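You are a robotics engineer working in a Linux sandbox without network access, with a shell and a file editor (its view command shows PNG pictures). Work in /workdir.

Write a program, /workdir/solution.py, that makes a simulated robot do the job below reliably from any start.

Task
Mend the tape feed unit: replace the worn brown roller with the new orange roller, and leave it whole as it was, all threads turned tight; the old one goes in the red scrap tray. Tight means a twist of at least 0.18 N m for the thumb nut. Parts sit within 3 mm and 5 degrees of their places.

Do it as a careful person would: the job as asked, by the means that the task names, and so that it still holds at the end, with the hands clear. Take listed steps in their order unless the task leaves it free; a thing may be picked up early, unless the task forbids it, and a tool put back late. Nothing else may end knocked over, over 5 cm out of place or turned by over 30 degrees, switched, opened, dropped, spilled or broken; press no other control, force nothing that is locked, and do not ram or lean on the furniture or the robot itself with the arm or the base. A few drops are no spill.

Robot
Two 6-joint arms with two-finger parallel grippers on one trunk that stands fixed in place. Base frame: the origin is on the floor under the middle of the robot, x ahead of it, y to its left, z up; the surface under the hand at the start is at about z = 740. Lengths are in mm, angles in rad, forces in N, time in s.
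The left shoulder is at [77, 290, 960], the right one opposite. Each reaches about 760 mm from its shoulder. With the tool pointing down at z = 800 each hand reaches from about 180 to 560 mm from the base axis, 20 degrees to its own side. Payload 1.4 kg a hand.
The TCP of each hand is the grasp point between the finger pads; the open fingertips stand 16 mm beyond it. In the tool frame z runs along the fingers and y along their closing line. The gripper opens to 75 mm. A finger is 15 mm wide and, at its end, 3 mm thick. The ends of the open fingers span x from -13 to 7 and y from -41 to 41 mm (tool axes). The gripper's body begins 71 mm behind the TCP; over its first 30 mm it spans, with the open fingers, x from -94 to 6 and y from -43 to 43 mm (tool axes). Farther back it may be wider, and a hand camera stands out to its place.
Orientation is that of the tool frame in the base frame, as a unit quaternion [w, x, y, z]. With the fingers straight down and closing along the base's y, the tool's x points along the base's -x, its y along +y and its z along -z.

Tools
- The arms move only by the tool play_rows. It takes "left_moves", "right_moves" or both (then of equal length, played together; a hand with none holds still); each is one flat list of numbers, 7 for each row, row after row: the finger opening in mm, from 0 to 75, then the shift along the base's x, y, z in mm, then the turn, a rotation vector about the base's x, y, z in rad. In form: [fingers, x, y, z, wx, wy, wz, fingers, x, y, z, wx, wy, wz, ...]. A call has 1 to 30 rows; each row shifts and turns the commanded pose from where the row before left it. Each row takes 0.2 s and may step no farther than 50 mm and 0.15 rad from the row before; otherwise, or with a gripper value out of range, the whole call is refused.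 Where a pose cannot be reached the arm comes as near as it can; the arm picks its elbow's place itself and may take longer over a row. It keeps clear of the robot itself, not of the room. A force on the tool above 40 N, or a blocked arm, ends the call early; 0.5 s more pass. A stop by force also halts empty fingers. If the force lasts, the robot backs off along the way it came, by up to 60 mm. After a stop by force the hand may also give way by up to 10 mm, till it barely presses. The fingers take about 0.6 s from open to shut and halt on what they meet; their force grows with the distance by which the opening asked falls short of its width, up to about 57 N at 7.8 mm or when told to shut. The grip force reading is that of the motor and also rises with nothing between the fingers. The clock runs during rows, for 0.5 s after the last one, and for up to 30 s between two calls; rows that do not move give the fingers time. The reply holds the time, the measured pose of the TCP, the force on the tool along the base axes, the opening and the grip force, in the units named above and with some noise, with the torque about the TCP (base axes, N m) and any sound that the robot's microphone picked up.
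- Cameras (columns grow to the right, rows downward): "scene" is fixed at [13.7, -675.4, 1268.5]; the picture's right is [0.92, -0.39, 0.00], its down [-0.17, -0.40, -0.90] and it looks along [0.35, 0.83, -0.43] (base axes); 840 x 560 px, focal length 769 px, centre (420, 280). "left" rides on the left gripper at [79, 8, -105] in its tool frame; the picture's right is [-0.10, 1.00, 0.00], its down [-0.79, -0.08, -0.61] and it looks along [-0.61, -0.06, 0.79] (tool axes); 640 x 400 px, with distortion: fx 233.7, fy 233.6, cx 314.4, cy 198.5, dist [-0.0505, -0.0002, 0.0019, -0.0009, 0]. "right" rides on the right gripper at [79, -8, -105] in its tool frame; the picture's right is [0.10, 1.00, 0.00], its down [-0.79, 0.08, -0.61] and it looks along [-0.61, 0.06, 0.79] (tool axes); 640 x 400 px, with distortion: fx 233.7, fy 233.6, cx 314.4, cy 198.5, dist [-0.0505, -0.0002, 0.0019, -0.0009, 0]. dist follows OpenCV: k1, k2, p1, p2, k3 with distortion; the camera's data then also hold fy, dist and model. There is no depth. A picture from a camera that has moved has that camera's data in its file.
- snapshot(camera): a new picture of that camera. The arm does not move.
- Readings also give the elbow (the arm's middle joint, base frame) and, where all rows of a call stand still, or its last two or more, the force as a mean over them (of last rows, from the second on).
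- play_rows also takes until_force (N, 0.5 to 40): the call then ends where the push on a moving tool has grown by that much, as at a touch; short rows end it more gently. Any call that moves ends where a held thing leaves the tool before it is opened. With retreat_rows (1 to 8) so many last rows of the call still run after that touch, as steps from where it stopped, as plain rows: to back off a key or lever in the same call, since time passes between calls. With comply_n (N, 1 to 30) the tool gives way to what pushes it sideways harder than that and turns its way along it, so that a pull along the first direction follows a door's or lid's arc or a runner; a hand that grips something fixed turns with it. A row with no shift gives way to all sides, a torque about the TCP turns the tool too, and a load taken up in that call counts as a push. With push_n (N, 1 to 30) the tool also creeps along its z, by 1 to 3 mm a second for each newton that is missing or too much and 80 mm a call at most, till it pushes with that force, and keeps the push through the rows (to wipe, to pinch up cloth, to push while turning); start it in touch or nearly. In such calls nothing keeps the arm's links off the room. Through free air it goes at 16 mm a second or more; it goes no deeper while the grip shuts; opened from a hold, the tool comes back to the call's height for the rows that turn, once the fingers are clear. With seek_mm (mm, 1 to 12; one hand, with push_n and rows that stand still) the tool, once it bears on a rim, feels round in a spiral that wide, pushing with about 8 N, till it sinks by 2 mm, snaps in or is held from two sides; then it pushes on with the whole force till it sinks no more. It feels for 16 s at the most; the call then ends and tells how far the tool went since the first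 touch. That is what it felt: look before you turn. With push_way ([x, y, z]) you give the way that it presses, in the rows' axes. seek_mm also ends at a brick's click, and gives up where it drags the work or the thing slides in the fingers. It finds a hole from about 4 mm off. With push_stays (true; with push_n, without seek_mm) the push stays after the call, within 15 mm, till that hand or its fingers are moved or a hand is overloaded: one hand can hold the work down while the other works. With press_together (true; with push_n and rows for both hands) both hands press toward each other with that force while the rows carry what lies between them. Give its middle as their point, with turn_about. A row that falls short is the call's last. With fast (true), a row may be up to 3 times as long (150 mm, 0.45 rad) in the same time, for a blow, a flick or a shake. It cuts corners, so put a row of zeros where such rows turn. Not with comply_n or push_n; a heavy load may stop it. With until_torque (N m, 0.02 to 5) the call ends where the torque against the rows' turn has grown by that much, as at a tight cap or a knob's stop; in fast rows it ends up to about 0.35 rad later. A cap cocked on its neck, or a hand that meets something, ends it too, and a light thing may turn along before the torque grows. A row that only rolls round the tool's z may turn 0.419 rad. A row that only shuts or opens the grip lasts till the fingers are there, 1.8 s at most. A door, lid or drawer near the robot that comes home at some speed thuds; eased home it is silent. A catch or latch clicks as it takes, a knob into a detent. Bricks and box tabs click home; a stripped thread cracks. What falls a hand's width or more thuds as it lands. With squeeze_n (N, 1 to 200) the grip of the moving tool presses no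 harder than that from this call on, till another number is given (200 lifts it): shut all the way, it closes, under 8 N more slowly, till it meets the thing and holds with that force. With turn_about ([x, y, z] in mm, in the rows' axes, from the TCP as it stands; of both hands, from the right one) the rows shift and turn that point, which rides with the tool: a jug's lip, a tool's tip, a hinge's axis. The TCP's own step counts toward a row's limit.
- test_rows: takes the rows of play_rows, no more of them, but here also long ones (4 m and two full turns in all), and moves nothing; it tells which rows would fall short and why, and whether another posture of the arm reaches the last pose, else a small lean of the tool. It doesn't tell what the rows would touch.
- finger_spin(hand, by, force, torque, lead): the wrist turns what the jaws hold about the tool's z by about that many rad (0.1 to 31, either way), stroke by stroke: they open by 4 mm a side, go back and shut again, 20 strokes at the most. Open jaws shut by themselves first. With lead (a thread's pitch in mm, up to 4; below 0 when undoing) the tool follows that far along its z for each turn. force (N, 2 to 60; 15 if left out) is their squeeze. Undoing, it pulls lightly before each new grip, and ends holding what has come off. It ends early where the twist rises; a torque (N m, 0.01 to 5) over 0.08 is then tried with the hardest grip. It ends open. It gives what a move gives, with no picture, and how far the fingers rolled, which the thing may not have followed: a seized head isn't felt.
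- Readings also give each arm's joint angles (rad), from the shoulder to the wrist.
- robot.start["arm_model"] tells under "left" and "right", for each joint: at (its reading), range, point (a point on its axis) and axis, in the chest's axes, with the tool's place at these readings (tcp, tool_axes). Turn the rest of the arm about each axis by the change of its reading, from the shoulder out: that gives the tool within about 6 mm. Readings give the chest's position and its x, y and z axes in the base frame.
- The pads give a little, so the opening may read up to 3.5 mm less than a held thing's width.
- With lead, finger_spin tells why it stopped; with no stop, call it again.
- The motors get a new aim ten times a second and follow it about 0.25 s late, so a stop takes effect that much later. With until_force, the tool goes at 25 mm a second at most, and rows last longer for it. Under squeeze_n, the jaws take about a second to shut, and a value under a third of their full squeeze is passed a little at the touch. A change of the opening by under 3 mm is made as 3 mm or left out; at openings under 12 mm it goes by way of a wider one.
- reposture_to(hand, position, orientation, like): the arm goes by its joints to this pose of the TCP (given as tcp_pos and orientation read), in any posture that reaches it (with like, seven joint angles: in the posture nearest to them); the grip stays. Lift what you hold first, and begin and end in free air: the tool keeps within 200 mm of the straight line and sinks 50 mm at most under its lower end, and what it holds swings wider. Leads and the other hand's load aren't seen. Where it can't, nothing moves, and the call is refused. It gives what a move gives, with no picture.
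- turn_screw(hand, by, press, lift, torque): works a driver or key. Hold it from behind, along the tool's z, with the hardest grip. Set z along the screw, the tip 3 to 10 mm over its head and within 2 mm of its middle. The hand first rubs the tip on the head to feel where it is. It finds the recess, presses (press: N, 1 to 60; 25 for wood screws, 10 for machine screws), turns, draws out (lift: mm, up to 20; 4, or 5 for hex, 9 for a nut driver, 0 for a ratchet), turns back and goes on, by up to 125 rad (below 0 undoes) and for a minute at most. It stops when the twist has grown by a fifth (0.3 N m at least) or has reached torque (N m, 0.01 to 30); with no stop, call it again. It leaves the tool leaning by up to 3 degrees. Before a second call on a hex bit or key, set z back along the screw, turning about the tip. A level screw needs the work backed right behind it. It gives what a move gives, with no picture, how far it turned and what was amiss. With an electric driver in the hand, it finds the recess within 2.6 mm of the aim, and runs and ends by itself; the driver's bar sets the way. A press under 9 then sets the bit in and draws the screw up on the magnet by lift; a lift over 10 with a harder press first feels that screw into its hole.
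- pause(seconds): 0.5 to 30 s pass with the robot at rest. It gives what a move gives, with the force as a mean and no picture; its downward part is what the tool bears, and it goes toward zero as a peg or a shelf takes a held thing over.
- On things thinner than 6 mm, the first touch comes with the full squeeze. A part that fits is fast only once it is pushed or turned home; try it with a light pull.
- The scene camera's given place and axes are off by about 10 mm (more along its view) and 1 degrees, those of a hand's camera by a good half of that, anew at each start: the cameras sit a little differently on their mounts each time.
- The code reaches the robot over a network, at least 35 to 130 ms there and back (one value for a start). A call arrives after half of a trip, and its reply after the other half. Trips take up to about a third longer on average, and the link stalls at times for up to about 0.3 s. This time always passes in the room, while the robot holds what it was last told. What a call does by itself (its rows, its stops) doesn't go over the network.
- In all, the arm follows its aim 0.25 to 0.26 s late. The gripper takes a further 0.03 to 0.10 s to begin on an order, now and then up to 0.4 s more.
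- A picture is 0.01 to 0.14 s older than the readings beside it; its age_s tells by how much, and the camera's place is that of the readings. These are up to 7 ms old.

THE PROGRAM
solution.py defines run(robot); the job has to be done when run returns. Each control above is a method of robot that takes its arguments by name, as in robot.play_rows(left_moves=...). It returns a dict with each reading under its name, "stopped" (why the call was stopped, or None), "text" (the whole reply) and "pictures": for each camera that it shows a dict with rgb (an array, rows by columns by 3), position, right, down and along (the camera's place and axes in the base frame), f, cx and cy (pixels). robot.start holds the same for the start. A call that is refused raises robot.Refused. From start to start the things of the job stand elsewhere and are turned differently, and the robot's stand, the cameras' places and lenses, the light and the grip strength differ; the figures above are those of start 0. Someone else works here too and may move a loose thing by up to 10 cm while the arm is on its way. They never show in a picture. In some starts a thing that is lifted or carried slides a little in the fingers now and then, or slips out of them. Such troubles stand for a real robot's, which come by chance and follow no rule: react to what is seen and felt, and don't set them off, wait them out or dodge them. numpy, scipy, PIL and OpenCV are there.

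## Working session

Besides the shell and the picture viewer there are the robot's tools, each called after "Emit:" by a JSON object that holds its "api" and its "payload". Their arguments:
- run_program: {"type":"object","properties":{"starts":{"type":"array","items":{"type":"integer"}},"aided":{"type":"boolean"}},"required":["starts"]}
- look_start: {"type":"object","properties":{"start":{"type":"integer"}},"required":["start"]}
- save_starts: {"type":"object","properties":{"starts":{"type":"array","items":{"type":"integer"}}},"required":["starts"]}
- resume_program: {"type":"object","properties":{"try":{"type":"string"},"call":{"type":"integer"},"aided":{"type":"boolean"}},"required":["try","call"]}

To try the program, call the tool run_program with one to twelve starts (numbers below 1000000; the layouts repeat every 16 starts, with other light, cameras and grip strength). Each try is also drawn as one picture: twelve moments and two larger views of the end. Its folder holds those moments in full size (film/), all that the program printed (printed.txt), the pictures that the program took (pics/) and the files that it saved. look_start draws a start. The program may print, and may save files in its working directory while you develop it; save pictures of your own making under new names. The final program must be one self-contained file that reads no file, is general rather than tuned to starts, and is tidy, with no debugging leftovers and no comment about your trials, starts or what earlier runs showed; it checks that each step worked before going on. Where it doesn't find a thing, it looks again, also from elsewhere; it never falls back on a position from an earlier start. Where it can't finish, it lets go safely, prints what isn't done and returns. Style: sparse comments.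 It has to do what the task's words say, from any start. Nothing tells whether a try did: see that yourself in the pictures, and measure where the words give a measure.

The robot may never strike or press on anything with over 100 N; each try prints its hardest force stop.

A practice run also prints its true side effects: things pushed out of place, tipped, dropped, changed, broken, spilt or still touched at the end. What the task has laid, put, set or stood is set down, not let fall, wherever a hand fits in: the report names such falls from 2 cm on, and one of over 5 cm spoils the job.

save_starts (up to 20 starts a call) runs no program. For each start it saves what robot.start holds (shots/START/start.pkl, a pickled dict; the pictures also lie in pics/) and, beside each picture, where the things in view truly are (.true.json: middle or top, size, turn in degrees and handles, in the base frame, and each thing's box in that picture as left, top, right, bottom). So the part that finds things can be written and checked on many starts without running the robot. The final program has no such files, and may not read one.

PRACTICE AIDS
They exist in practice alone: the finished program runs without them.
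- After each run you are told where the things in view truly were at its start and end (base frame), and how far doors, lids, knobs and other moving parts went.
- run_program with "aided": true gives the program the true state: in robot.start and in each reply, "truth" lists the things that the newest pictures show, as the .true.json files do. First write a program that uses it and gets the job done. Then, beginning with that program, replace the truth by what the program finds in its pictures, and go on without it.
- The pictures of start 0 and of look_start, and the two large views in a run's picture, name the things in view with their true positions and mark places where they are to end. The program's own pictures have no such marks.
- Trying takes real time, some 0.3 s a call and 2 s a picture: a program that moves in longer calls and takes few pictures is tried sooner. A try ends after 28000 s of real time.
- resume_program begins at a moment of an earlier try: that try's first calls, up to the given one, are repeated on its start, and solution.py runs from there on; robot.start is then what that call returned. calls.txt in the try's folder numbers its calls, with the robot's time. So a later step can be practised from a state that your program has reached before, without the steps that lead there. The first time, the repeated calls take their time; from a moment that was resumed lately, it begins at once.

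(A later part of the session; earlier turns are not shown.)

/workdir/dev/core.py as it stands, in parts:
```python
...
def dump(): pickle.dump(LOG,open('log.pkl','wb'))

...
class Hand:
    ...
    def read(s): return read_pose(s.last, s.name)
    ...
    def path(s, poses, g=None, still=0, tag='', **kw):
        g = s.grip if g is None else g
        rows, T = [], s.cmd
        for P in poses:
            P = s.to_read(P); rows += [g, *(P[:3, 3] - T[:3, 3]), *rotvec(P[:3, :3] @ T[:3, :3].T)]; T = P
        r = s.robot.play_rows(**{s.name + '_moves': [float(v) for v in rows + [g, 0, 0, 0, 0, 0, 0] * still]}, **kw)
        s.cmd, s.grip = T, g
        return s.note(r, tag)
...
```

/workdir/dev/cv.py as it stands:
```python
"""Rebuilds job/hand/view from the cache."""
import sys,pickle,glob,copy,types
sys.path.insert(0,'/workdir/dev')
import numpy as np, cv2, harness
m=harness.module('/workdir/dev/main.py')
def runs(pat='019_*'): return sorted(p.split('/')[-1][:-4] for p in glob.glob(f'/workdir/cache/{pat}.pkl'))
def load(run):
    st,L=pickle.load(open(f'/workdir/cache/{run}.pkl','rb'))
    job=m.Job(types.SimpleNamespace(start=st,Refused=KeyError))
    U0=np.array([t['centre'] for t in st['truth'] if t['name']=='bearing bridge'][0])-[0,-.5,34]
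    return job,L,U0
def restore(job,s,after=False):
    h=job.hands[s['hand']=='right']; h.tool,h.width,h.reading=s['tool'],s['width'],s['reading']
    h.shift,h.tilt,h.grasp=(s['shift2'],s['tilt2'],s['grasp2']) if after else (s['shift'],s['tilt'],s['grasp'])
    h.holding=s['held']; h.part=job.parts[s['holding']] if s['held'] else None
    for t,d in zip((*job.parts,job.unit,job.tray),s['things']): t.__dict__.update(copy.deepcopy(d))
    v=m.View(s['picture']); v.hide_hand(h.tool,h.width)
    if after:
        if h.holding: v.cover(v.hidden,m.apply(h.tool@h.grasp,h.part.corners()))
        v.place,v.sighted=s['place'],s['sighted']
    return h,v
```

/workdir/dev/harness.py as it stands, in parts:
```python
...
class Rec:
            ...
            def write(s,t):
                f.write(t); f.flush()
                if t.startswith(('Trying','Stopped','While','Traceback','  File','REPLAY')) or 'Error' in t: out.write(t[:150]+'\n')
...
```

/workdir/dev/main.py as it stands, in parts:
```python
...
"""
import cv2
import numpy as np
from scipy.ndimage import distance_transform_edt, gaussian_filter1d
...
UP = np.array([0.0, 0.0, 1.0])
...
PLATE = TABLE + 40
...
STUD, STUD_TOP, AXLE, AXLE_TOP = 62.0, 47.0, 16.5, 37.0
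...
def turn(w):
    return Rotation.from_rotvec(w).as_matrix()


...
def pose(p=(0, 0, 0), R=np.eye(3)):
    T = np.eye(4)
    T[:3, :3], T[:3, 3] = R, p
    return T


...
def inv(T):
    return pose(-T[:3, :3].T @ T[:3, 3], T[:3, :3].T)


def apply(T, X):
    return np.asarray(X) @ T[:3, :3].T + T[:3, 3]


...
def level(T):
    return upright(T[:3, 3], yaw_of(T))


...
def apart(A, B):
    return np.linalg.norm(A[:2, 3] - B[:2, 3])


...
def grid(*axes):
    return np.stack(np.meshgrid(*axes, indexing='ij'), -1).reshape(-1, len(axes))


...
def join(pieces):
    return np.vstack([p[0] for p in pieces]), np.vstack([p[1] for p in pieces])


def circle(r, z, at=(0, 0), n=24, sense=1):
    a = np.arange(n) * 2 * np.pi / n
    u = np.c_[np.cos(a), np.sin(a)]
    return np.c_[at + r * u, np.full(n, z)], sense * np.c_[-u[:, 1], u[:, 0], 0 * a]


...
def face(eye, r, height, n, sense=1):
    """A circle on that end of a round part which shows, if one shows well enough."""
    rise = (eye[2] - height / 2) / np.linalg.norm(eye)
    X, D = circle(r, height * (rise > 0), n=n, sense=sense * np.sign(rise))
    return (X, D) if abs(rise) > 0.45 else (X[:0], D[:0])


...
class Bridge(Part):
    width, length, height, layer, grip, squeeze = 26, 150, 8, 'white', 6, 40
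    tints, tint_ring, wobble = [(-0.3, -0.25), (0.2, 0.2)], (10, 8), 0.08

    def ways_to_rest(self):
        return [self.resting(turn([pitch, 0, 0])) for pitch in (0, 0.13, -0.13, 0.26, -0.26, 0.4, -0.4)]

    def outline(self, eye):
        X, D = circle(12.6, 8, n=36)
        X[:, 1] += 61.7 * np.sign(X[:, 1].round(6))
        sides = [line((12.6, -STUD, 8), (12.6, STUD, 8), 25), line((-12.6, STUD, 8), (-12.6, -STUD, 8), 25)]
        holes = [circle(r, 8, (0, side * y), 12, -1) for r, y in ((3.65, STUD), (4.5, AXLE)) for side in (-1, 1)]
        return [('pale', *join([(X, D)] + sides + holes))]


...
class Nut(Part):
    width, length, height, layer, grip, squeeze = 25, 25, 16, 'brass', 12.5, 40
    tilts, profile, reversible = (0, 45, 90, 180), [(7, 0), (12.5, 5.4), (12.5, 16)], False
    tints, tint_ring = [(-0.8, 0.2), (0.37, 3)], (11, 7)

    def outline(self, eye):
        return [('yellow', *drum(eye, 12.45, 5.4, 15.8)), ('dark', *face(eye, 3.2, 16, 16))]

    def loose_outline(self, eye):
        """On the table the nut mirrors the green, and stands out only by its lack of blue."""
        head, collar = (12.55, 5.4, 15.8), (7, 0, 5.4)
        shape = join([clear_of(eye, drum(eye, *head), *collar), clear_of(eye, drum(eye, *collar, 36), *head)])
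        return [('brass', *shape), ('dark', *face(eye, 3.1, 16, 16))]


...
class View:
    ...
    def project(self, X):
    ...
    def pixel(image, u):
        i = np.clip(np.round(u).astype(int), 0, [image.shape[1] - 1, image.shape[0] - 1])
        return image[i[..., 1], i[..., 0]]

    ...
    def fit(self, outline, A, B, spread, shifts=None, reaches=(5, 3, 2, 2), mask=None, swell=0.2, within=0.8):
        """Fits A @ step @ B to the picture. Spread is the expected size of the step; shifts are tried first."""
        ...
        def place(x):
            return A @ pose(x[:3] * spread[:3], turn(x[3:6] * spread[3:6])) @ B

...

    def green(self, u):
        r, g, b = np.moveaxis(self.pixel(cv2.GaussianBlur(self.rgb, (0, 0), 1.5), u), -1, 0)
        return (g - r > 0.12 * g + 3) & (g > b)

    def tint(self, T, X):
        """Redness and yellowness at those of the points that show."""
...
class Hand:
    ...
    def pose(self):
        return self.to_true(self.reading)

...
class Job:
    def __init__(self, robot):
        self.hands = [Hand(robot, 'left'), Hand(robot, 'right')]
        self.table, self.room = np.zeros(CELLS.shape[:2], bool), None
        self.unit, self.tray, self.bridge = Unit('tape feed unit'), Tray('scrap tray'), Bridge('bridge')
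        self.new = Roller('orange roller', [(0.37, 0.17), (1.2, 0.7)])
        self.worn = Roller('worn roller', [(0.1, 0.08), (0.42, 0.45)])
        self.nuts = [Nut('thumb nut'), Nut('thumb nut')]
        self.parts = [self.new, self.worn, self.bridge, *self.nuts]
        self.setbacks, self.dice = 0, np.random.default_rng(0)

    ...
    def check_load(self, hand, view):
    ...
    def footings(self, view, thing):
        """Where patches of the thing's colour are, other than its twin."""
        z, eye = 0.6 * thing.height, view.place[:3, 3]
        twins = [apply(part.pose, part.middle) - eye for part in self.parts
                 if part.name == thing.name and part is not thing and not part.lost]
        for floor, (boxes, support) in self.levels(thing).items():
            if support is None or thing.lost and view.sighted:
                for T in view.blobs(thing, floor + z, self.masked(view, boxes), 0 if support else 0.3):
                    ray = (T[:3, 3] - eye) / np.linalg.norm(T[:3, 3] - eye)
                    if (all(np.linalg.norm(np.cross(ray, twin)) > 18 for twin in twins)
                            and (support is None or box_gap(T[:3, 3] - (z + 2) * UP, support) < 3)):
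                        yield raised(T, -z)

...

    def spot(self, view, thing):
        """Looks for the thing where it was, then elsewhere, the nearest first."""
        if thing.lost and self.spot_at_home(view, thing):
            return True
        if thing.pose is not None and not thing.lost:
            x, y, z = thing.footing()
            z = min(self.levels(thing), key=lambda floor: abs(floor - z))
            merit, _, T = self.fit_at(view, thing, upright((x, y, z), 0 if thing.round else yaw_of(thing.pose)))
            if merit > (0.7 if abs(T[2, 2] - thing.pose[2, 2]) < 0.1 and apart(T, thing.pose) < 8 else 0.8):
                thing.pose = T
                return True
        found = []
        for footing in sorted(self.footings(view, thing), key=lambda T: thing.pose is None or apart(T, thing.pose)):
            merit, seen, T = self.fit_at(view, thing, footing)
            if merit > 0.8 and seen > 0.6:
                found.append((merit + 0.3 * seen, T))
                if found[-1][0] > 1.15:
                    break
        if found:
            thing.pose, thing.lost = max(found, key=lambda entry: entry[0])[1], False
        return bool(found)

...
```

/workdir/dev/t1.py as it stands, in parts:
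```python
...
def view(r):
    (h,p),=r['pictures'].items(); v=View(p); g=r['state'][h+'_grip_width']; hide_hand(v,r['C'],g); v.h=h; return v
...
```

View /workdir/view/a.png

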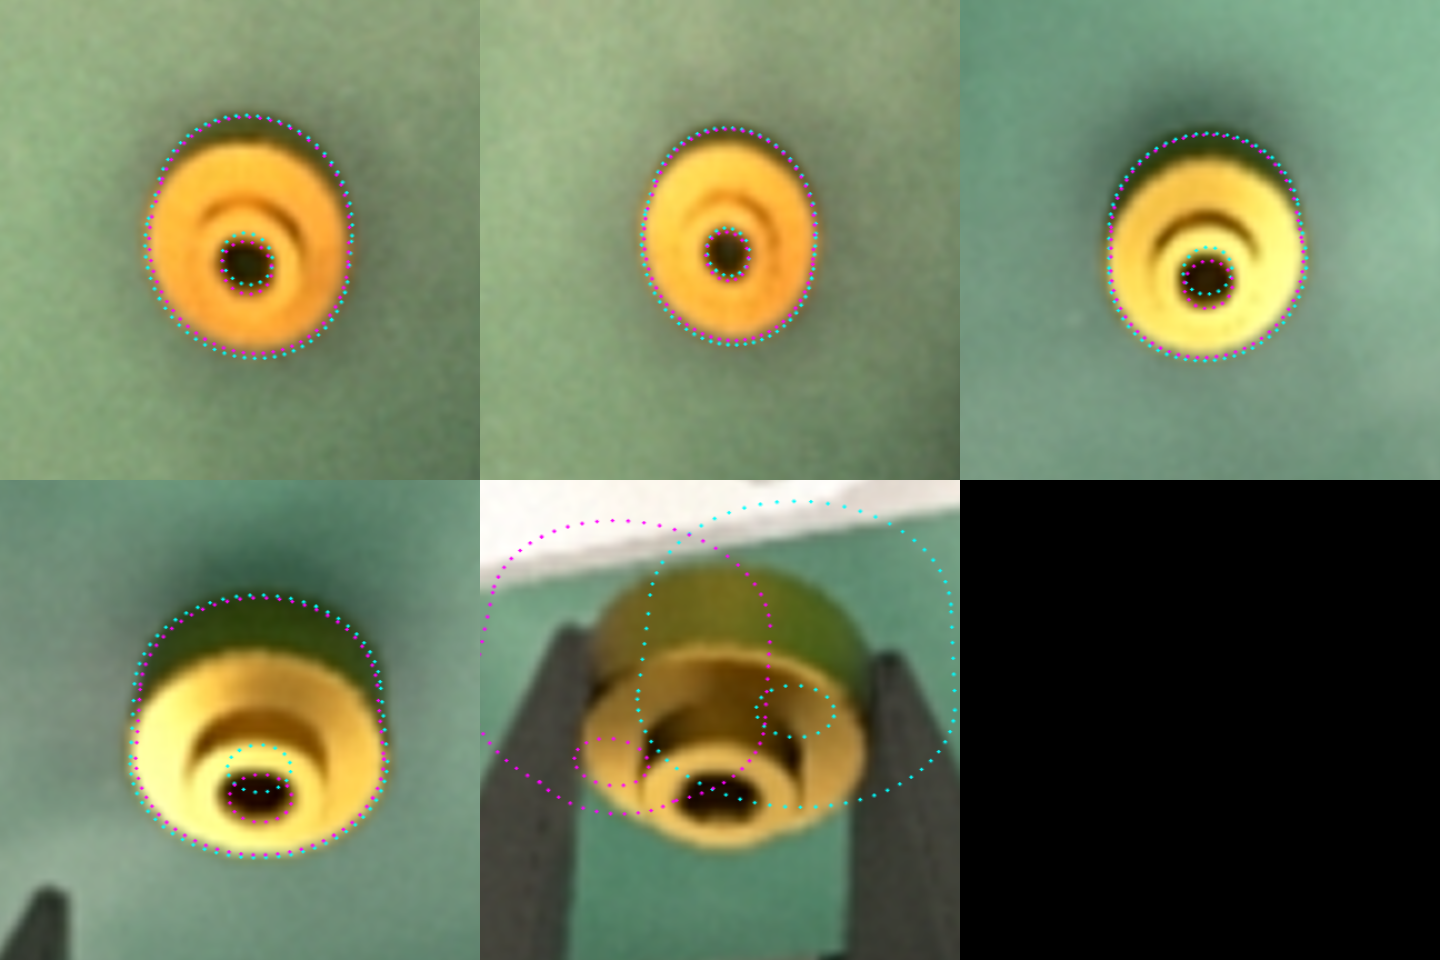

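```bash
cd /workdir; cat > dev/t34.py <<'E'
import sys; sys.path.insert(0,'/workdir/dev')
from cv import *
np.set_printoptions(precision=2,suppress=True,linewidth=200)
from collections import defaultdict
R=defaultdict(list); H=defaultdict(list)
for run in runs('02*')+runs('019_*'):
    job,L,U0=load(run)
    for s in L:
        h,v=restore(job,s,True)
        if h.holding and 'offers' in s['by'] :
            h,v0=restore(job,s); fits=[]; f0=v0.fit; v0.fit=lambda *a,**k:(fits.append(f0(*a,**k)) or fits[-1]); job.check_load(h,v0)
            H[h.part.name,s['by'].startswith('offers')].append((max(f.match for f in fits),run,s['n']))
            continue
        if not s['truth'] or job.unit.pose is None: continue
        for t in s['truth']:
            p={'orange roller':job.new,'worn brown roller':job.worn,'bearing bridge':job.bridge,'thumb nut':job.nuts[0]}.get(t['name'])
            if p is None or 3<t['tilt']<177 or h.holding and h.part.name==p.name: continue
            c=np.array(t['centre'])-U0-[0,0,p.height/2]
            if p is job.bridge:
                if p.pose is None or p.lost or np.linalg.norm(m.apply(m.inv(job.unit.pose)@p.pose,[0,0,0])-c)>15: continue
                T=m.inv(v.place)@p.pose
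            else: T=m.inv(v.place)@job.unit.pose@m.pose(c)
            if np.linalg.norm(T[:3,3])>300 or T[2,3]<40: continue
            near=np.arange(-6,6.1,2)
            f=v.fit(p.loose_outline if c[2]<-20 else p.outline,T,np.eye(4),[4,4,3,.01,.01,.01],m.grid(near,near,[0]))
            if f.match<.7 or f.seen<.5: continue
            R[p.name].append((*v.tint(f.pose,m.circle(*p.tint_ring)[0]),run,s['n']))
for k,r in R.items():
    A=np.array([x[:2] for x in r]); print(k,len(A),'red',np.nanpercentile(A[:,0],[0,1,5,95,99,100]),'yel',np.nanpercentile(A[:,1],[0,1,5,95,99,100]))
for k,r in H.items(): print(k,len(r),np.percentile([x[0] for x in r],[0,1,5,25,50]),sorted({x[1] for x in r if x[0]<.8}))
E
time python3 dev/t34.py 2>&1 | grep -v Warn
```

```text
thumb nut 1264 red [-0.48 -0.41 -0.32  0.24  0.33  0.44] yel [0.17 0.37 0.43 0.9  0.97 1.04]
orange roller 309 red [0.3  0.37 0.44 0.63 0.71 0.76] yel [0.18 0.23 0.26 0.4  0.42 0.5 ]
bridge 403 red [-0.08 -0.08 -0.06  0.08  0.22  0.23] yel [-0.04 -0.03 -0.02  0.1   0.17  0.18]
worn roller 83 red [0.15 0.15 0.15 0.29 0.33 0.34] yel [0.13 0.13 0.16 0.22 0.23 0.24]
('orange roller', False) 155 [0.73 0.91 0.96 1.   1.  ] ['023_start76']
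('bridge', True) 40 [0.9  0.9  0.92 0.94 0.97] []
('bridge', False) 144 [0.66 0.71 0.73 0.76 0.8 ] ['019_start10', '019_start11', '019_start14', '019_start2', '019_start4', '019_start5', '019_start6', '019_start8', '022_start48', '022_start50', '022_start51', '022_start52', '022_start53', '022_start56', '022_start59', '022_start60', '022_start61', '022_start63', '023_start66', '023_start71', '023_start73', '023_start76']
('thumb nut', False) 302 [0.62 0.63 0.66 0.95 1.  ] ['022_start53', '023_start66']
real	1m19.055s
user	1m18.111s
sys	0m1.033s
```

```bash
cd /workdir; python3 - <<'E'
s=open('dev/main.py').read()
def rep(a,b,n=1):
    global s
    assert s.count(a)==n,(s.count(a),a)
    s=s.replace(a,b)
rep("[(-0.3, -0.25), (0.2, 0.2)], (10, 8), 0.08","[(-0.3, -0.25), (0.35, 0.32)], (10, 8), 0.08")
rep("[(-0.8, 0.2), (0.37, 3)], (11, 7)","[(-0.8, 0.12), (0.6, 3)], (11, 7)")
rep("[(0.37, 0.17), (1.2, 0.7)]","[(0.29, 0.15), (1.2, 0.7)]")
rep("[(0.1, 0.08), (0.42, 0.45)]","[(0.08, 0.08), (0.4, 0.4)]")
rep("if part.name == thing.name and part is not thing and not part.lost]","if type(part) is type(thing) and part is not thing and part.pose is not None and not part.lost]")
rep("('dark', *face(eye, 3.1, 16, 16))]","('dark', *face(eye, 3.1, 16, 32))]")
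rep("""        holes = [circle(r, 8, (0, side * y), 12, -1) for r, y in ((3.65, STUD), (4.5, AXLE)) for side in (-1, 1)]
        return [('pale', *join([(X, D)] + sides + holes))]
""","""        return [('pale', *join([(X, D), *sides, self.holes(eye)[0][1:]]))]

    def holes(self, eye):
        holes = [circle(r, 8, (0, side * y), 12, -1) for r, y in ((3.65, STUD), (4.5, AXLE)) for side in (-1, 1)]
        return [('pale', *join(holes))]
""")
rep("""    def green(self, u):
""","""    def dark_spots(self):
        \"\"\"For each pixel, how much darker it is than all of a ring round it.\"\"\"
        depths = []
        for r in (4, 6, 9, 13):
            image = cv2.GaussianBlur(self.layers['pale'], (0, 0), r / 4)
            ring = cv2.circle(np.zeros((2 * r + 1, 2 * r + 1), np.uint8), (r, r), r, 1)
            depths.append(cv2.erode(image, ring) - image)
        return cv2.GaussianBlur(np.maximum(np.max(depths, 0), 0), (0, 0), 1) * (self.hidden == 0)

    def rows_of_holes(self, count=4):
        \"\"\"Poses of the bridge's top for which three dark spots in a line, or better four, would be its holes.\"\"\"
        depth, p = self.dark_spots(), self.picture
        rows, columns = np.nonzero((depth == cv2.dilate(depth, np.ones((7, 7)))) & (depth > 8))
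        u = np.c_[columns, rows][np.argsort(-depth[rows, columns])[:40]].astype(float)
        if len(u) < 3:
            return []
        lens = np.array([[p['f'], 0, p['cx']], [0, p.get('fy', p['f']), p['cy']], [0, 0, 1]])
        rays = np.c_[cv2.undistortPoints(u[:, None], lens, np.array(p.get('dist', np.zeros(5))))[:, 0], np.ones(len(u))]
        trios = np.array(list(permutations(range(len(u)), 3)))
        a, b, c = rays[trios].swapaxes(0, 1)
        normal = np.cross(a, c)
        outer = a * (np.cross(b, c) * normal).sum(1, keepdims=True) / (2 * AXLE)
        inner = c * (np.cross(a, b) * normal).sum(1, keepdims=True) / (STUD - AXLE)
        span = np.linalg.norm(inner - outer, axis=1, keepdims=True) + 1e-12
        along = (inner - outer) / span
        middle = inner * (STUD + AXLE) / span - AXLE * along
        score = self.pixel(depth, u)[trios].min(1)
        score += self.pixel(cv2.dilate(depth, np.ones((7, 7))), self.project(middle + STUD * along))
        middle, along = apply(self.place, middle), along @ self.place[:3, :3].T
        fair = (abs((b * normal).sum(1)) * p['f'] < 2.5 * np.linalg.norm(normal, axis=1)) & (abs(along[:, 2]) < 0.6)
        fair &= (outer[:, 2] > 0) & (inner[:, 2] > 0) & (abs(middle[:, 2] - PLATE - 15) < 65)
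        return [pose(middle[i], turn(np.arctan2(-along[i, 0], along[i, 1]) * UP) @ turn([np.arcsin(along[i, 2]), 0, 0]))
                for i in np.flatnonzero(fair)[np.argsort(-score[fair])[:count]]]

    def green(self, u):
""")
rep("import cv2\n","from itertools import permutations\n\nimport cv2\n")
open('dev/main.py','w').write(s)
E
cat > dev/t35.py <<'E'
import sys,time; sys.path.insert(0,'/workdir/dev')
from cv import *
np.set_printoptions(precision=1,suppress=True,linewidth=200)
for a in sys.argv[1:]:
    run,lo,hi=a.split(':'); job,L,U0=load(run); b=job.bridge
    for s in L:
        if not int(lo)<=s['n']<=int(hi): continue
        h,v=restore(job,s,True)
        t=[t for t in s['truth'] if t['name']=='bearing bridge']
        if not t: continue
        t=t[0]; c=np.array(t['centre'])-U0; t0=time.time(); res=[]
        for G in v.rows_of_holes():
            for roll in (0,.4,-.4):
                f=v.fit(b.outline,m.inv(v.place)@G@m.pose(R=m.turn([0,roll,0])),m.pose((0,0,-8)),[6,6,6,.08,.2,.05],swell=.35,within=1)
                g=v.fit(b.holes,f.pose,np.eye(4),[.3,.3,.3,.002,.002,.002],reaches=(2,),swell=.35,within=1)
                T=m.inv(job.unit.pose)@v.place@f.pose
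                res.append((f.match,g.match,g.seen,m.apply(T,b.middle)-c,np.degrees(np.arccos(T[2,2])),m.apply(m.inv(job.unit.pose)@G,[0,0,-4])-c))
        res.sort(key=lambda r:-r[0]-r[1])
        print(run[9:],s['n'],int(v.sighted),c.round(),t['tilt'],'|',*['%.2f %.2f/%.2f %s t%.0f g%s;'%r for r in res[:2]],'%.1fs'%(time.time()-t0))
E
python3 dev/t35.py 023_start65:224:280 023_start68:252:296 023_start69:226:230 023_start74:201:204
```

```text
65 224 1 [-1. -0. 45.] 32 | 0.75 1.00/1.00 [-0.3  1.   0.9] t32 g[-1.1  6.1  6.5]; 0.75 1.00/1.00 [-0.3  0.9  0.8] t32 g[-1.9  2.6  2.5]; 0.2s
65 226 1 [-1. -0. 45.] 32 | 0.88 1.00/1.00 [-0.3  0.5  0. ] t30 g[-2.9  0.4  0.6]; 0.88 1.00/1.00 [-0.2  0.5  0. ] t31 g[-2.9  0.4  0.6]; 0.2s
65 228 1 [-1. -0. 45.] 32 | 0.86 0.95/0.92 [-0.2  1.2  1.2] t32 g[-2.2 -1.9 -4.5]; 0.86 0.95/0.92 [-0.2  1.2  1.2] t32 g[-2.2 -1.9 -4.5]; 0.2s
65 230 1 [-1. -0. 45.] 32 | 0.96 0.90/1.00 [ 0.7  0.8 -0.2] t30 g[ 0.5 -1.8 -2.8]; 0.96 0.90/1.00 [ 0.6  0.9 -0.1] t30 g[ 0.5 -1.8 -2.8]; 0.2s
65 232 1 [-1. -0. 45.] 32 | 0.74 0.96/1.00 [-0.2  0.8  0.6] t32 g[-2.1  3.4  3.4]; 0.74 0.96/1.00 [-0.2  0.8  0.6] t32 g[-2.1  3.4  3.4]; 0.2s
65 234 1 [-1. -0. 45.] 32 | 0.76 1.00/1.00 [0.1 0.9 0.8] t32 g[-1.3  5.7  4.9]; 0.76 1.00/1.00 [0.1 1.  0.8] t32 g[-1.3  5.7  4.9]; 0.2s
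65 240 0 [-38.   0.   4.] 180 | 0.80 1.00/1.00 [1.3 2.4 0. ] t1 g[-0.5 -1.7 -7. ]; 0.80 1.00/1.00 [ 1.3  2.4 -0. ] t1 g[-0.5 -1.7 -7. ]; 0.2s
65 242 1 [-38.   0.   4.] 180 | 1.00 1.00/0.90 [ 0.4  0.5 -0.2] t0 g[0.6 0.7 0.3]; 1.00 1.00/0.90 [ 0.4  0.5 -0.2] t0 g[0.6 0.7 0.3]; 0.2s
65 244 0 [-38.   0.   4.] 180 | 0.86 1.00/0.75 [ 0.6  0.8 -0.2] t1 g[1.6 3.1 4.3]; 0.85 1.00/0.75 [0.9 1.5 1.1] t1 g[1.6 3.1 4.3]; 0.2s
65 246 1 [-38.   0.   4.] 180 | 0.90 1.00/1.00 [0.3 1.3 0.7] t3 g[-4.5  6.7  9.2]; 0.90 1.00/1.00 [0.4 1.2 0.5] t2 g[-4.5  6.7  9.2]; 0.2s
65 248 0 [-38.   0.   4.] 180 | 0.90 1.00/0.96 [-1.2 -5.5 -3.6] t3 g[ 2.8 -8.3 -9. ]; 0.90 1.00/0.96 [-1.  -5.6 -3.8] t3 g[ 2.8 -8.3 -9. ]; 0.1s
65 250 0 [-38.   0.   4.] 180 | 0.87 1.00/1.00 [ 10.6 -40.  -37.5] t6 g[ 16.3 -50.9 -45.1]; 0.85 1.00/1.00 [ 10.2 -39.4 -37. ] t6 g[ 16.3 -50.9 -45.1]; 0.1s
65 252 0 [-38.   0.   4.] 180 | 0.81 1.00/0.75 [ 27.9 -27.7 -37.7] t10 g[ 29.4 -29.9 -40.1]; 0.81 1.00/0.75 [ 27.1 -27.1 -36.9] t10 g[ 29.4 -29.9 -40.1]; 0.1s
65 254 1 [-38.   0.   4.] 180 | 0.81 1.00/1.00 [  3.6  -9.9 -13.6] t5 g[  5.1 -16.7 -21.6]; 0.81 1.00/1.00 [  3.6  -9.9 -13.6] t6 g[  5.1 -16.7 -21.6]; 0.2s
65 256 0 [-38.   0.   4.] 180 | 0.89 1.00/1.00 [ -0.3  -7.3 -13.8] t2 g[  3.4 -20.8 -23.1]; 0.89 1.00/1.00 [ -0.2  -7.4 -13.8] t1 g[  3.4 -20.8 -23.1]; 0.1s
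65 258 0 [-38.   0.   4.] 180 | 0.92 1.00/1.00 [ 5.3 -4.5 -4.8] t3 g[  9.8  -6.3 -11.2]; 0.92 1.00/1.00 [ 5.3 -4.5 -4.8] t3 g[  9.8  -6.3 -11.2]; 0.2s
65 260 0 [-38.   0.   4.] 180 | 0.35 0.69/1.00 [271.2 175.8   6.4] t41 g[276.8 170.   -0.9]; 0.33 0.67/0.75 [223.4 119.5  -3.7] t60 g[227.  113.7  -9.7]; 0.2s
65 263 1 [-38.   0.   4.] 180 | 0.98 1.00/1.00 [ 0.5  0.5 -0.1] t1 g[ 1.5  0.6 -2.2]; 0.98 1.00/1.00 [ 0.5  0.5 -0.1] t1 g[ 1.5  0.6 -2.2]; 0.2s
65 265 0 [-38.   0.   4.] 180 | 0.92 1.00/0.81 [-3.   0.2 -2.9] t1 g[ -3.9   8.4 -21. ]; 0.92 1.00/0.81 [-2.9  0.3 -3. ] t2 g[ -3.9   8.4 -21. ]; 0.2s
65 267 1 [-38.   0.   4.] 180 | 0.87 1.00/1.00 [ 1.   0.9 -0.8] t1 g[ 0.2 -0.8  1.7]; 0.87 1.00/1.00 [ 1.   0.9 -0.7] t1 g[ 0.2 -0.8  1.7]; 0.2s
65 269 0 [-38.   0.   4.] 180 | 0.86 1.00/0.75 [  3.1   6.7 -11.6] t4 g[  4.2   7.  -12.4]; 0.86 1.00/0.75 [  3.2   6.8 -11.7] t4 g[  4.2   7.  -12.4]; 0.1s
65 271 0 [-38.   0.   4.] 180 | 0.0s
65 273 0 [-38.   0.   4.] 180 | 0.82 1.00/0.75 [-25.7 -21.4  24.5] t9 g[-28.4 -23.8  27.2]; 0.82 1.00/0.75 [-25.3 -21.2  24.2] t9 g[-28.4 -23.8  27.2]; 0.1s
65 275 1 [-38.   0.   4.] 180 | 0.65 1.00/0.75 [ -4.5 -23.1  21.9] t11 g[ -6.4 -33.1  32.4]; 0.64 1.00/0.75 [ -4.8 -24.3  23.1] t12 g[ -6.4 -33.1  32.4]; 0.2s
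65 277 0 [-38.   0.   4.] 180 | 0.0s
65 279 1 [-38.   0.   4.] 180 | 0.89 0.96/1.00 [ 1.3  1.2 -1.5] t1 g[-3.6 -1.4  7. ]; 0.89 0.96/1.00 [ 1.3  1.2 -1.5] t1 g[-3.6 -1.4  7. ]; 0.1s
68 252 1 [-36.  -0.   4.] 0 | 0.91 1.00/1.00 [ 1.1  1.6 -1.4] t3 g[ 1.5  3.1 -0.1]; 0.91 1.00/1.00 [ 1.   1.6 -1.5] t4 g[ 1.5  3.1 -0.1]; 0.2s
68 254 1 [-36.  -0.   4.] 0 | 0.96 1.00/1.00 [ 1.  -0.  -0.8] t1 g[0.4 0.1 0.6]; 0.96 1.00/1.00 [ 1.  -0.  -0.8] t1 g[0.4 0.1 0.6]; 0.1s
68 256 1 [-36.  -0.   4.] 0 | 0.74 1.00/0.75 [ 1.  -1.6 -3. ] t1 g[  1.8  -8.  -18.6]; 0.74 1.00/0.75 [ 0.8 -1.5 -2.8] t3 g[  1.8  -8.  -18.6]; 0.2s
68 258 1 [-36.  -0.   4.] 0 | 0.90 1.00/1.00 [ 4.2 -3.1 -4.7] t2 g[ 10.3  -9.2 -13.3]; 0.90 1.00/1.00 [ 4.2 -3.1 -4.8] t2 g[ 10.3  -9.2 -13.3]; 0.1s
68 260 1 [-36.  -0.   4.] 0 | 0.81 1.00/1.00 [ 1.3  0.3 -0.6] t1 g[-0.4 -1.   2.4]; 0.81 1.00/1.00 [ 1.4  0.4 -0.7] t1 g[-0.4 -1.   2.4]; 0.2s
68 262 1 [-36.  -0.   4.] 0 | 0.89 1.00/1.00 [ 0.8 -0.6 -0.7] t4 g[ 1.2 -0.8 -1. ]; 0.89 1.00/1.00 [ 0.7 -0.4 -0.4] t4 g[ 1.2 -0.8 -1. ]; 0.1s
68 264 0 [-36.  -0.   4.] 0 | 0.90 1.00/1.00 [ 16.3 -25.3 -25.4] t5 g[ 20.  -37.2 -33.9]; 0.90 1.00/1.00 [ 16.2 -24.8 -25. ] t4 g[ 20.  -37.2 -33.9]; 0.2s
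68 266 0 [-36.  -0.   4.] 0 | 0.87 1.00/1.00 [ 13.3 -12.9 -21.4] t7 g[ 20.3 -22.6 -34.6]; 0.87 1.00/1.00 [ 13.6 -13.2 -21.8] t7 g[ 20.3 -22.6 -34.6]; 0.1s
68 268 1 [-36.  -0.   4.] 0 | 0.96 1.00/1.00 [-0.4 -5.9 -9.1] t2 g[-0.1 -5.1 -8.5]; 0.96 1.00/1.00 [ 1.   0.9 -1.3] t3 g[ 4.5 22.5 21.9]; 0.2s
68 270 0 [-36.  -0.   4.] 0 | 0.39 0.58/0.65 [29.4 79.1 26.6] t17 g[29. 83. 31.]; 0.36 0.58/0.69 [31.1 79.  26.4] t15 g[29. 83. 31.]; 0.1s
68 272 1 [-36.  -0.   4.] 0 | 0.99 1.00/0.75 [ 2.8 -1.4 -7.5] t3 g[  4.9  -4.2 -18.9]; 0.99 1.00/0.75 [ 2.6 -1.3 -7.1] t4 g[  4.9  -4.2 -18.9]; 0.2s
68 274 0 [-36.  -0.   4.] 0 | 0.34 0.46/1.00 [245.2 241.   40.8] t46 g[244.2 242.5  39.8]; 0.32 0.46/1.00 [245.3 240.8  40.1] t40 g[244.2 242.5  39.8]; 0.2s
68 277 1 [-36.  -0.   4.] 0 | 0.95 1.00/1.00 [ 0.9 -0.2 -0.5] t1 g[ 1.  -0.2 -1.7]; 0.95 1.00/1.00 [ 0.9 -0.1 -0.5] t1 g[ 1.  -0.2 -1.7]; 0.2s
68 279 1 [-36.  -0.   4.] 0 | 0.75 1.00/0.83 [ 0.6  1.  -2. ] t2 g[  1.5   7.1 -14.5]; 0.75 1.00/0.83 [ 0.5  0.8 -1.6] t4 g[  1.5   7.1 -14.5]; 0.2s
68 281 0 [-36.  -0.   4.] 0 | 0.88 1.00/1.00 [-5.8  0.7 -2.1] t2 g[-5.5  0.3 -2. ]; 0.88 1.00/1.00 [-5.7  0.6 -2.3] t2 g[-5.5  0.3 -2. ]; 0.2s
68 283 1 [-36.  -0.   4.] 0 | 0.75 1.00/1.00 [ 2.5  1.8 -2.6] t2 g[ 4.2  3.  -4.3]; 0.74 1.00/1.00 [ 2.5  1.7 -2.6] t2 g[ 4.2  3.  -4.3]; 0.2s
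68 285 1 [-36.  -0.   4.] 0 | 0.82 1.00/1.00 [ 1.   1.4 -2.3] t3 g[-0.2  0.1  1.2]; 0.82 1.00/1.00 [ 0.9  1.2 -2.1] t3 g[-0.2  0.1  1.2]; 0.2s
68 287 0 [-36.  -0.   4.] 0 | 0.0s
68 289 0 [-36.  -0.   4.] 0 | 0.74 1.00/1.00 [ 12.7   6.5 -15.4] t4 g[ 15.    8.4 -17.2]; 0.74 1.00/1.00 [ 12.4   6.2 -15. ] t4 g[ 15.    8.4 -17.2]; 0.1s
68 291 1 [-36.  -0.   4.] 0 | 0.91 1.00/1.00 [ -1.9  13.2 -12.9] t4 g[ -4.8  38.6 -38.1]; 0.90 1.00/1.00 [ -1.9  13.2 -12.9] t4 g[ -4.8  38.6 -38.1]; 0.2s
68 293 0 [-36.  -0.   4.] 0 | 0.33 0.46/1.00 [200.9  13.4  61.8] t41 g[198.7   8.5  60.4]; 0.31 0.48/1.00 [200.5  12.9  61.6] t34 g[198.7   8.5  60.4]; 0.1s
68 295 1 [-36.  -0.   4.] 0 | 0.85 1.00/1.00 [ 0.9  0.7 -1.4] t2 g[  4.7   5.7 -16.1]; 0.85 1.00/1.00 [ 0.9  0.7 -1.4] t3 g[  4.7   5.7 -16.1]; 0.2s
69 226 1 [-79.  38. -36.] 0 | 1.00 1.00/0.88 [ 0.3 -0.8 -1.7] t3 g[0.3 1.2 1.7]; 1.00 1.00/0.88 [ 0.2 -0.9 -1.8] t3 g[0.3 1.2 1.7]; 0.2s
74 201 1 [-74.   2. -36.] 0 | 0.98 1.00/0.90 [-0.2  0.4 -0.1] t1 g[ 0.6 -1.7  4.1]; 0.98 1.00/0.90 [-0.1  0.3 -0. ] t2 g[ 0.6 -1.7  4.1]; 0.2s
```

```bash
cd /workdir; python3 - <<'E'
s=open('dev/main.py').read()
def rep(a,b,n=1):
    global s
    assert s.count(a)==n,(s.count(a),a)
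    s=s.replace(a,b)
rep("""    def spot(self, view, thing):
        \"\"\"Looks for the thing where it was, then elsewhere, the nearest first.\"\"\"
""","""    def spot_bridge(self, view):
        \"\"\"It may lie or hang anyhow, and white on white, so it is found by its holes.\"\"\"
        bridge, fits = self.bridge, []
        top = pose(bridge.height * UP)
        for guess in [bridge.pose @ top, *view.rows_of_holes()]:
            for roll in (0, 0.4, -0.4):
                fits.append(view.fit(bridge.outline, inv(view.place) @ guess @ pose(R=turn([0, roll, 0])), inv(top),
                                     [6, 6, 6, 0.08, 0.2, 0.05], swell=0.35, within=1))
        fit = max(fits, key=lambda f: f.merit * (f.seen > 0.45))
        holes = view.fit(bridge.holes, fit.pose, np.eye(4), [0.3] * 3 + [0.002] * 3, reaches=(2,), swell=0.35, within=1)
        if fit.match < 0.6 or fit.seen < 0.45 or holes.match < 0.75 or holes.seen < 0.45:
            return False
        T = view.place @ fit.pose
        bridge.pose, bridge.lost = level(T) if T[2, 2] > 0.995 else T, False
        return True

    def spot(self, view, thing):
        \"\"\"Looks for the thing where it was, then elsewhere, the nearest first.\"\"\"
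""")
open('dev/main.py','w').write(s)
E
cat > dev/t36.py <<'E'
import sys,time; sys.path.insert(0,'/workdir/dev')
from cv import *
np.set_printoptions(precision=1,suppress=True,linewidth=200)
rows=[]
for run in runs(sys.argv[1]):
    job,L,U0=load(run); b=job.bridge
    for s in L:
        h,v=restore(job,s,True)
        if job.unit.pose is None or h.holding and h.part is b: continue
        t=[t for t in s['truth'] if t['name']=='bearing bridge']
        if not t: continue
        t=t[0]; c=np.array(t['centre'])-U0
        d=np.linalg.norm(m.apply(job.unit.pose,c)-v.place[:3,3]); near=m.apart(h.pose(),job.unit.pose@m.pose(c))<40
        if not near and s['n']%3: continue
        P=b.pose; res=[]
        for lost in (0,1):
            b.pose=P if not lost else m.pose((300,600,0))@P
            r=job.spot_bridge(v); T=m.inv(job.unit.pose)@b.pose
            res.append((r,m.apply(T,b.middle)-c,np.degrees(np.arccos(min(T[2,2],1)))))
        b.pose,b.lost=P,False; r=job.spot(v,b); T=m.inv(job.unit.pose)@b.pose; res.append((r,m.apply(T,b.middle)-c,np.degrees(np.arccos(min(T[2,2],1)))))
        rows.append((run,s['n'],s['by'],v.sighted,c,d,near,res))
pickle.dump(rows,open(f'/workdir/cache/t36_{sys.argv[1][:3]}.out','wb'))
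E
(python3 dev/t36.py '022*' & python3 dev/t36.py '023*'; wait) 2>&1 | tail; python3 - <<'E'
import pickle,numpy as np
np.set_printoptions(precision=1,suppress=True,linewidth=200)
R=sum((pickle.load(open(f'/workdir/cache/t36_{k}.out','rb')) for k in('022','023')),[])
for name,sel in (('table near',lambda r:r[4][2]<-30 and r[6]),('table <250',lambda r:r[4][2]<-30 and not r[6] and r[5]<250),('table far',lambda r:r[4][2]<-30 and r[5]>=250),('seated',lambda r:abs(r[4][2]-34)<2)):
    S=[r for r in R if sel(r)]
    print(name,len(S))
    for k in range(3):
        ok=[r for r in S if r[7][k][0]]; E=np.array([r[7][k][1] for r in ok]).reshape(-1,3); 
        if len(ok): print('   ',k,len(ok),'err50',np.median(abs(E),0),'max',abs(E).max(0),'tilted',sum(r[7][k][2]>1 for r in ok),[(r[0][9:],r[1]) for r in ok if np.linalg.norm(r[7][k][1])>60])
print([(r[0],r[1],r[2]) for r in R if r[4][2]<-30 and r[6] and not r[7][0][0]])
D=np.array([r[7][0][1]-r[7][2][1] for r in R if r[4][2]<-30 and r[6] and r[7][0][0] and r[7][2][0]]); print(D.mean(0),D.std(0),abs(D).max(0))
E
```

```text
table near 90
    0 90 err50 [1.4 1.6 1.5] max [ 9.2 29.8  6.5] tilted 0 []
    1 90 err50 [1.4 1.6 1.5] max [ 9.2 29.8  6.5] tilted 0 []
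    2 90 err50 [1.4 1.6 1.5] max [ 9.2 29.8  6.6] tilted 0 []
table <250 55
    0 10 err50 [0.4 0.9 1.3] max [405.6 275.3  22. ] tilted 1 [('52', 120)]
    1 10 err50 [0.4 1.  1.3] max [405.6 275.3  22. ] tilted 1 [('52', 120)]
    2 9 err50 [0.3 0.7 1. ] max [1.9 2.8 6.5] tilted 0 []
table far 82
    0 56 err50 [0.8 0.9 2. ] max [428.8 511.8  10.3] tilted 2 [('66', 183), ('67', 192)]
    1 48 err50 [1.  1.5 2. ] max [428.8 511.8  18.2] tilted 3 [('66', 183), ('67', 192)]
    2 58 err50 [0.8 0.9 2. ] max [ 8.  30.6 14.5] tilted 0 []
seated 338
    0 155 err50 [0.2 0.5 0.3] max [398.6 162.3  92.5] tilted 9 [('49', 18), ('61', 12), ('65', 18), ('68', 12), ('68', 48)]
    1 62 err50 [0.2 0.6 0.3] max [398.6 162.3  92.5] tilted 6 [('49', 18), ('61', 12), ('65', 18), ('68', 12), ('68', 48)]
    2 3 err50 [153.5  33.1  36.7] max [154.6  80.7  39.9] tilted 3 [('52', 210), ('61', 237), ('61', 303)]
[]
[ 0. -0.  0.] [0.  0.  0.1] [0.1 0.3 0.6]
```

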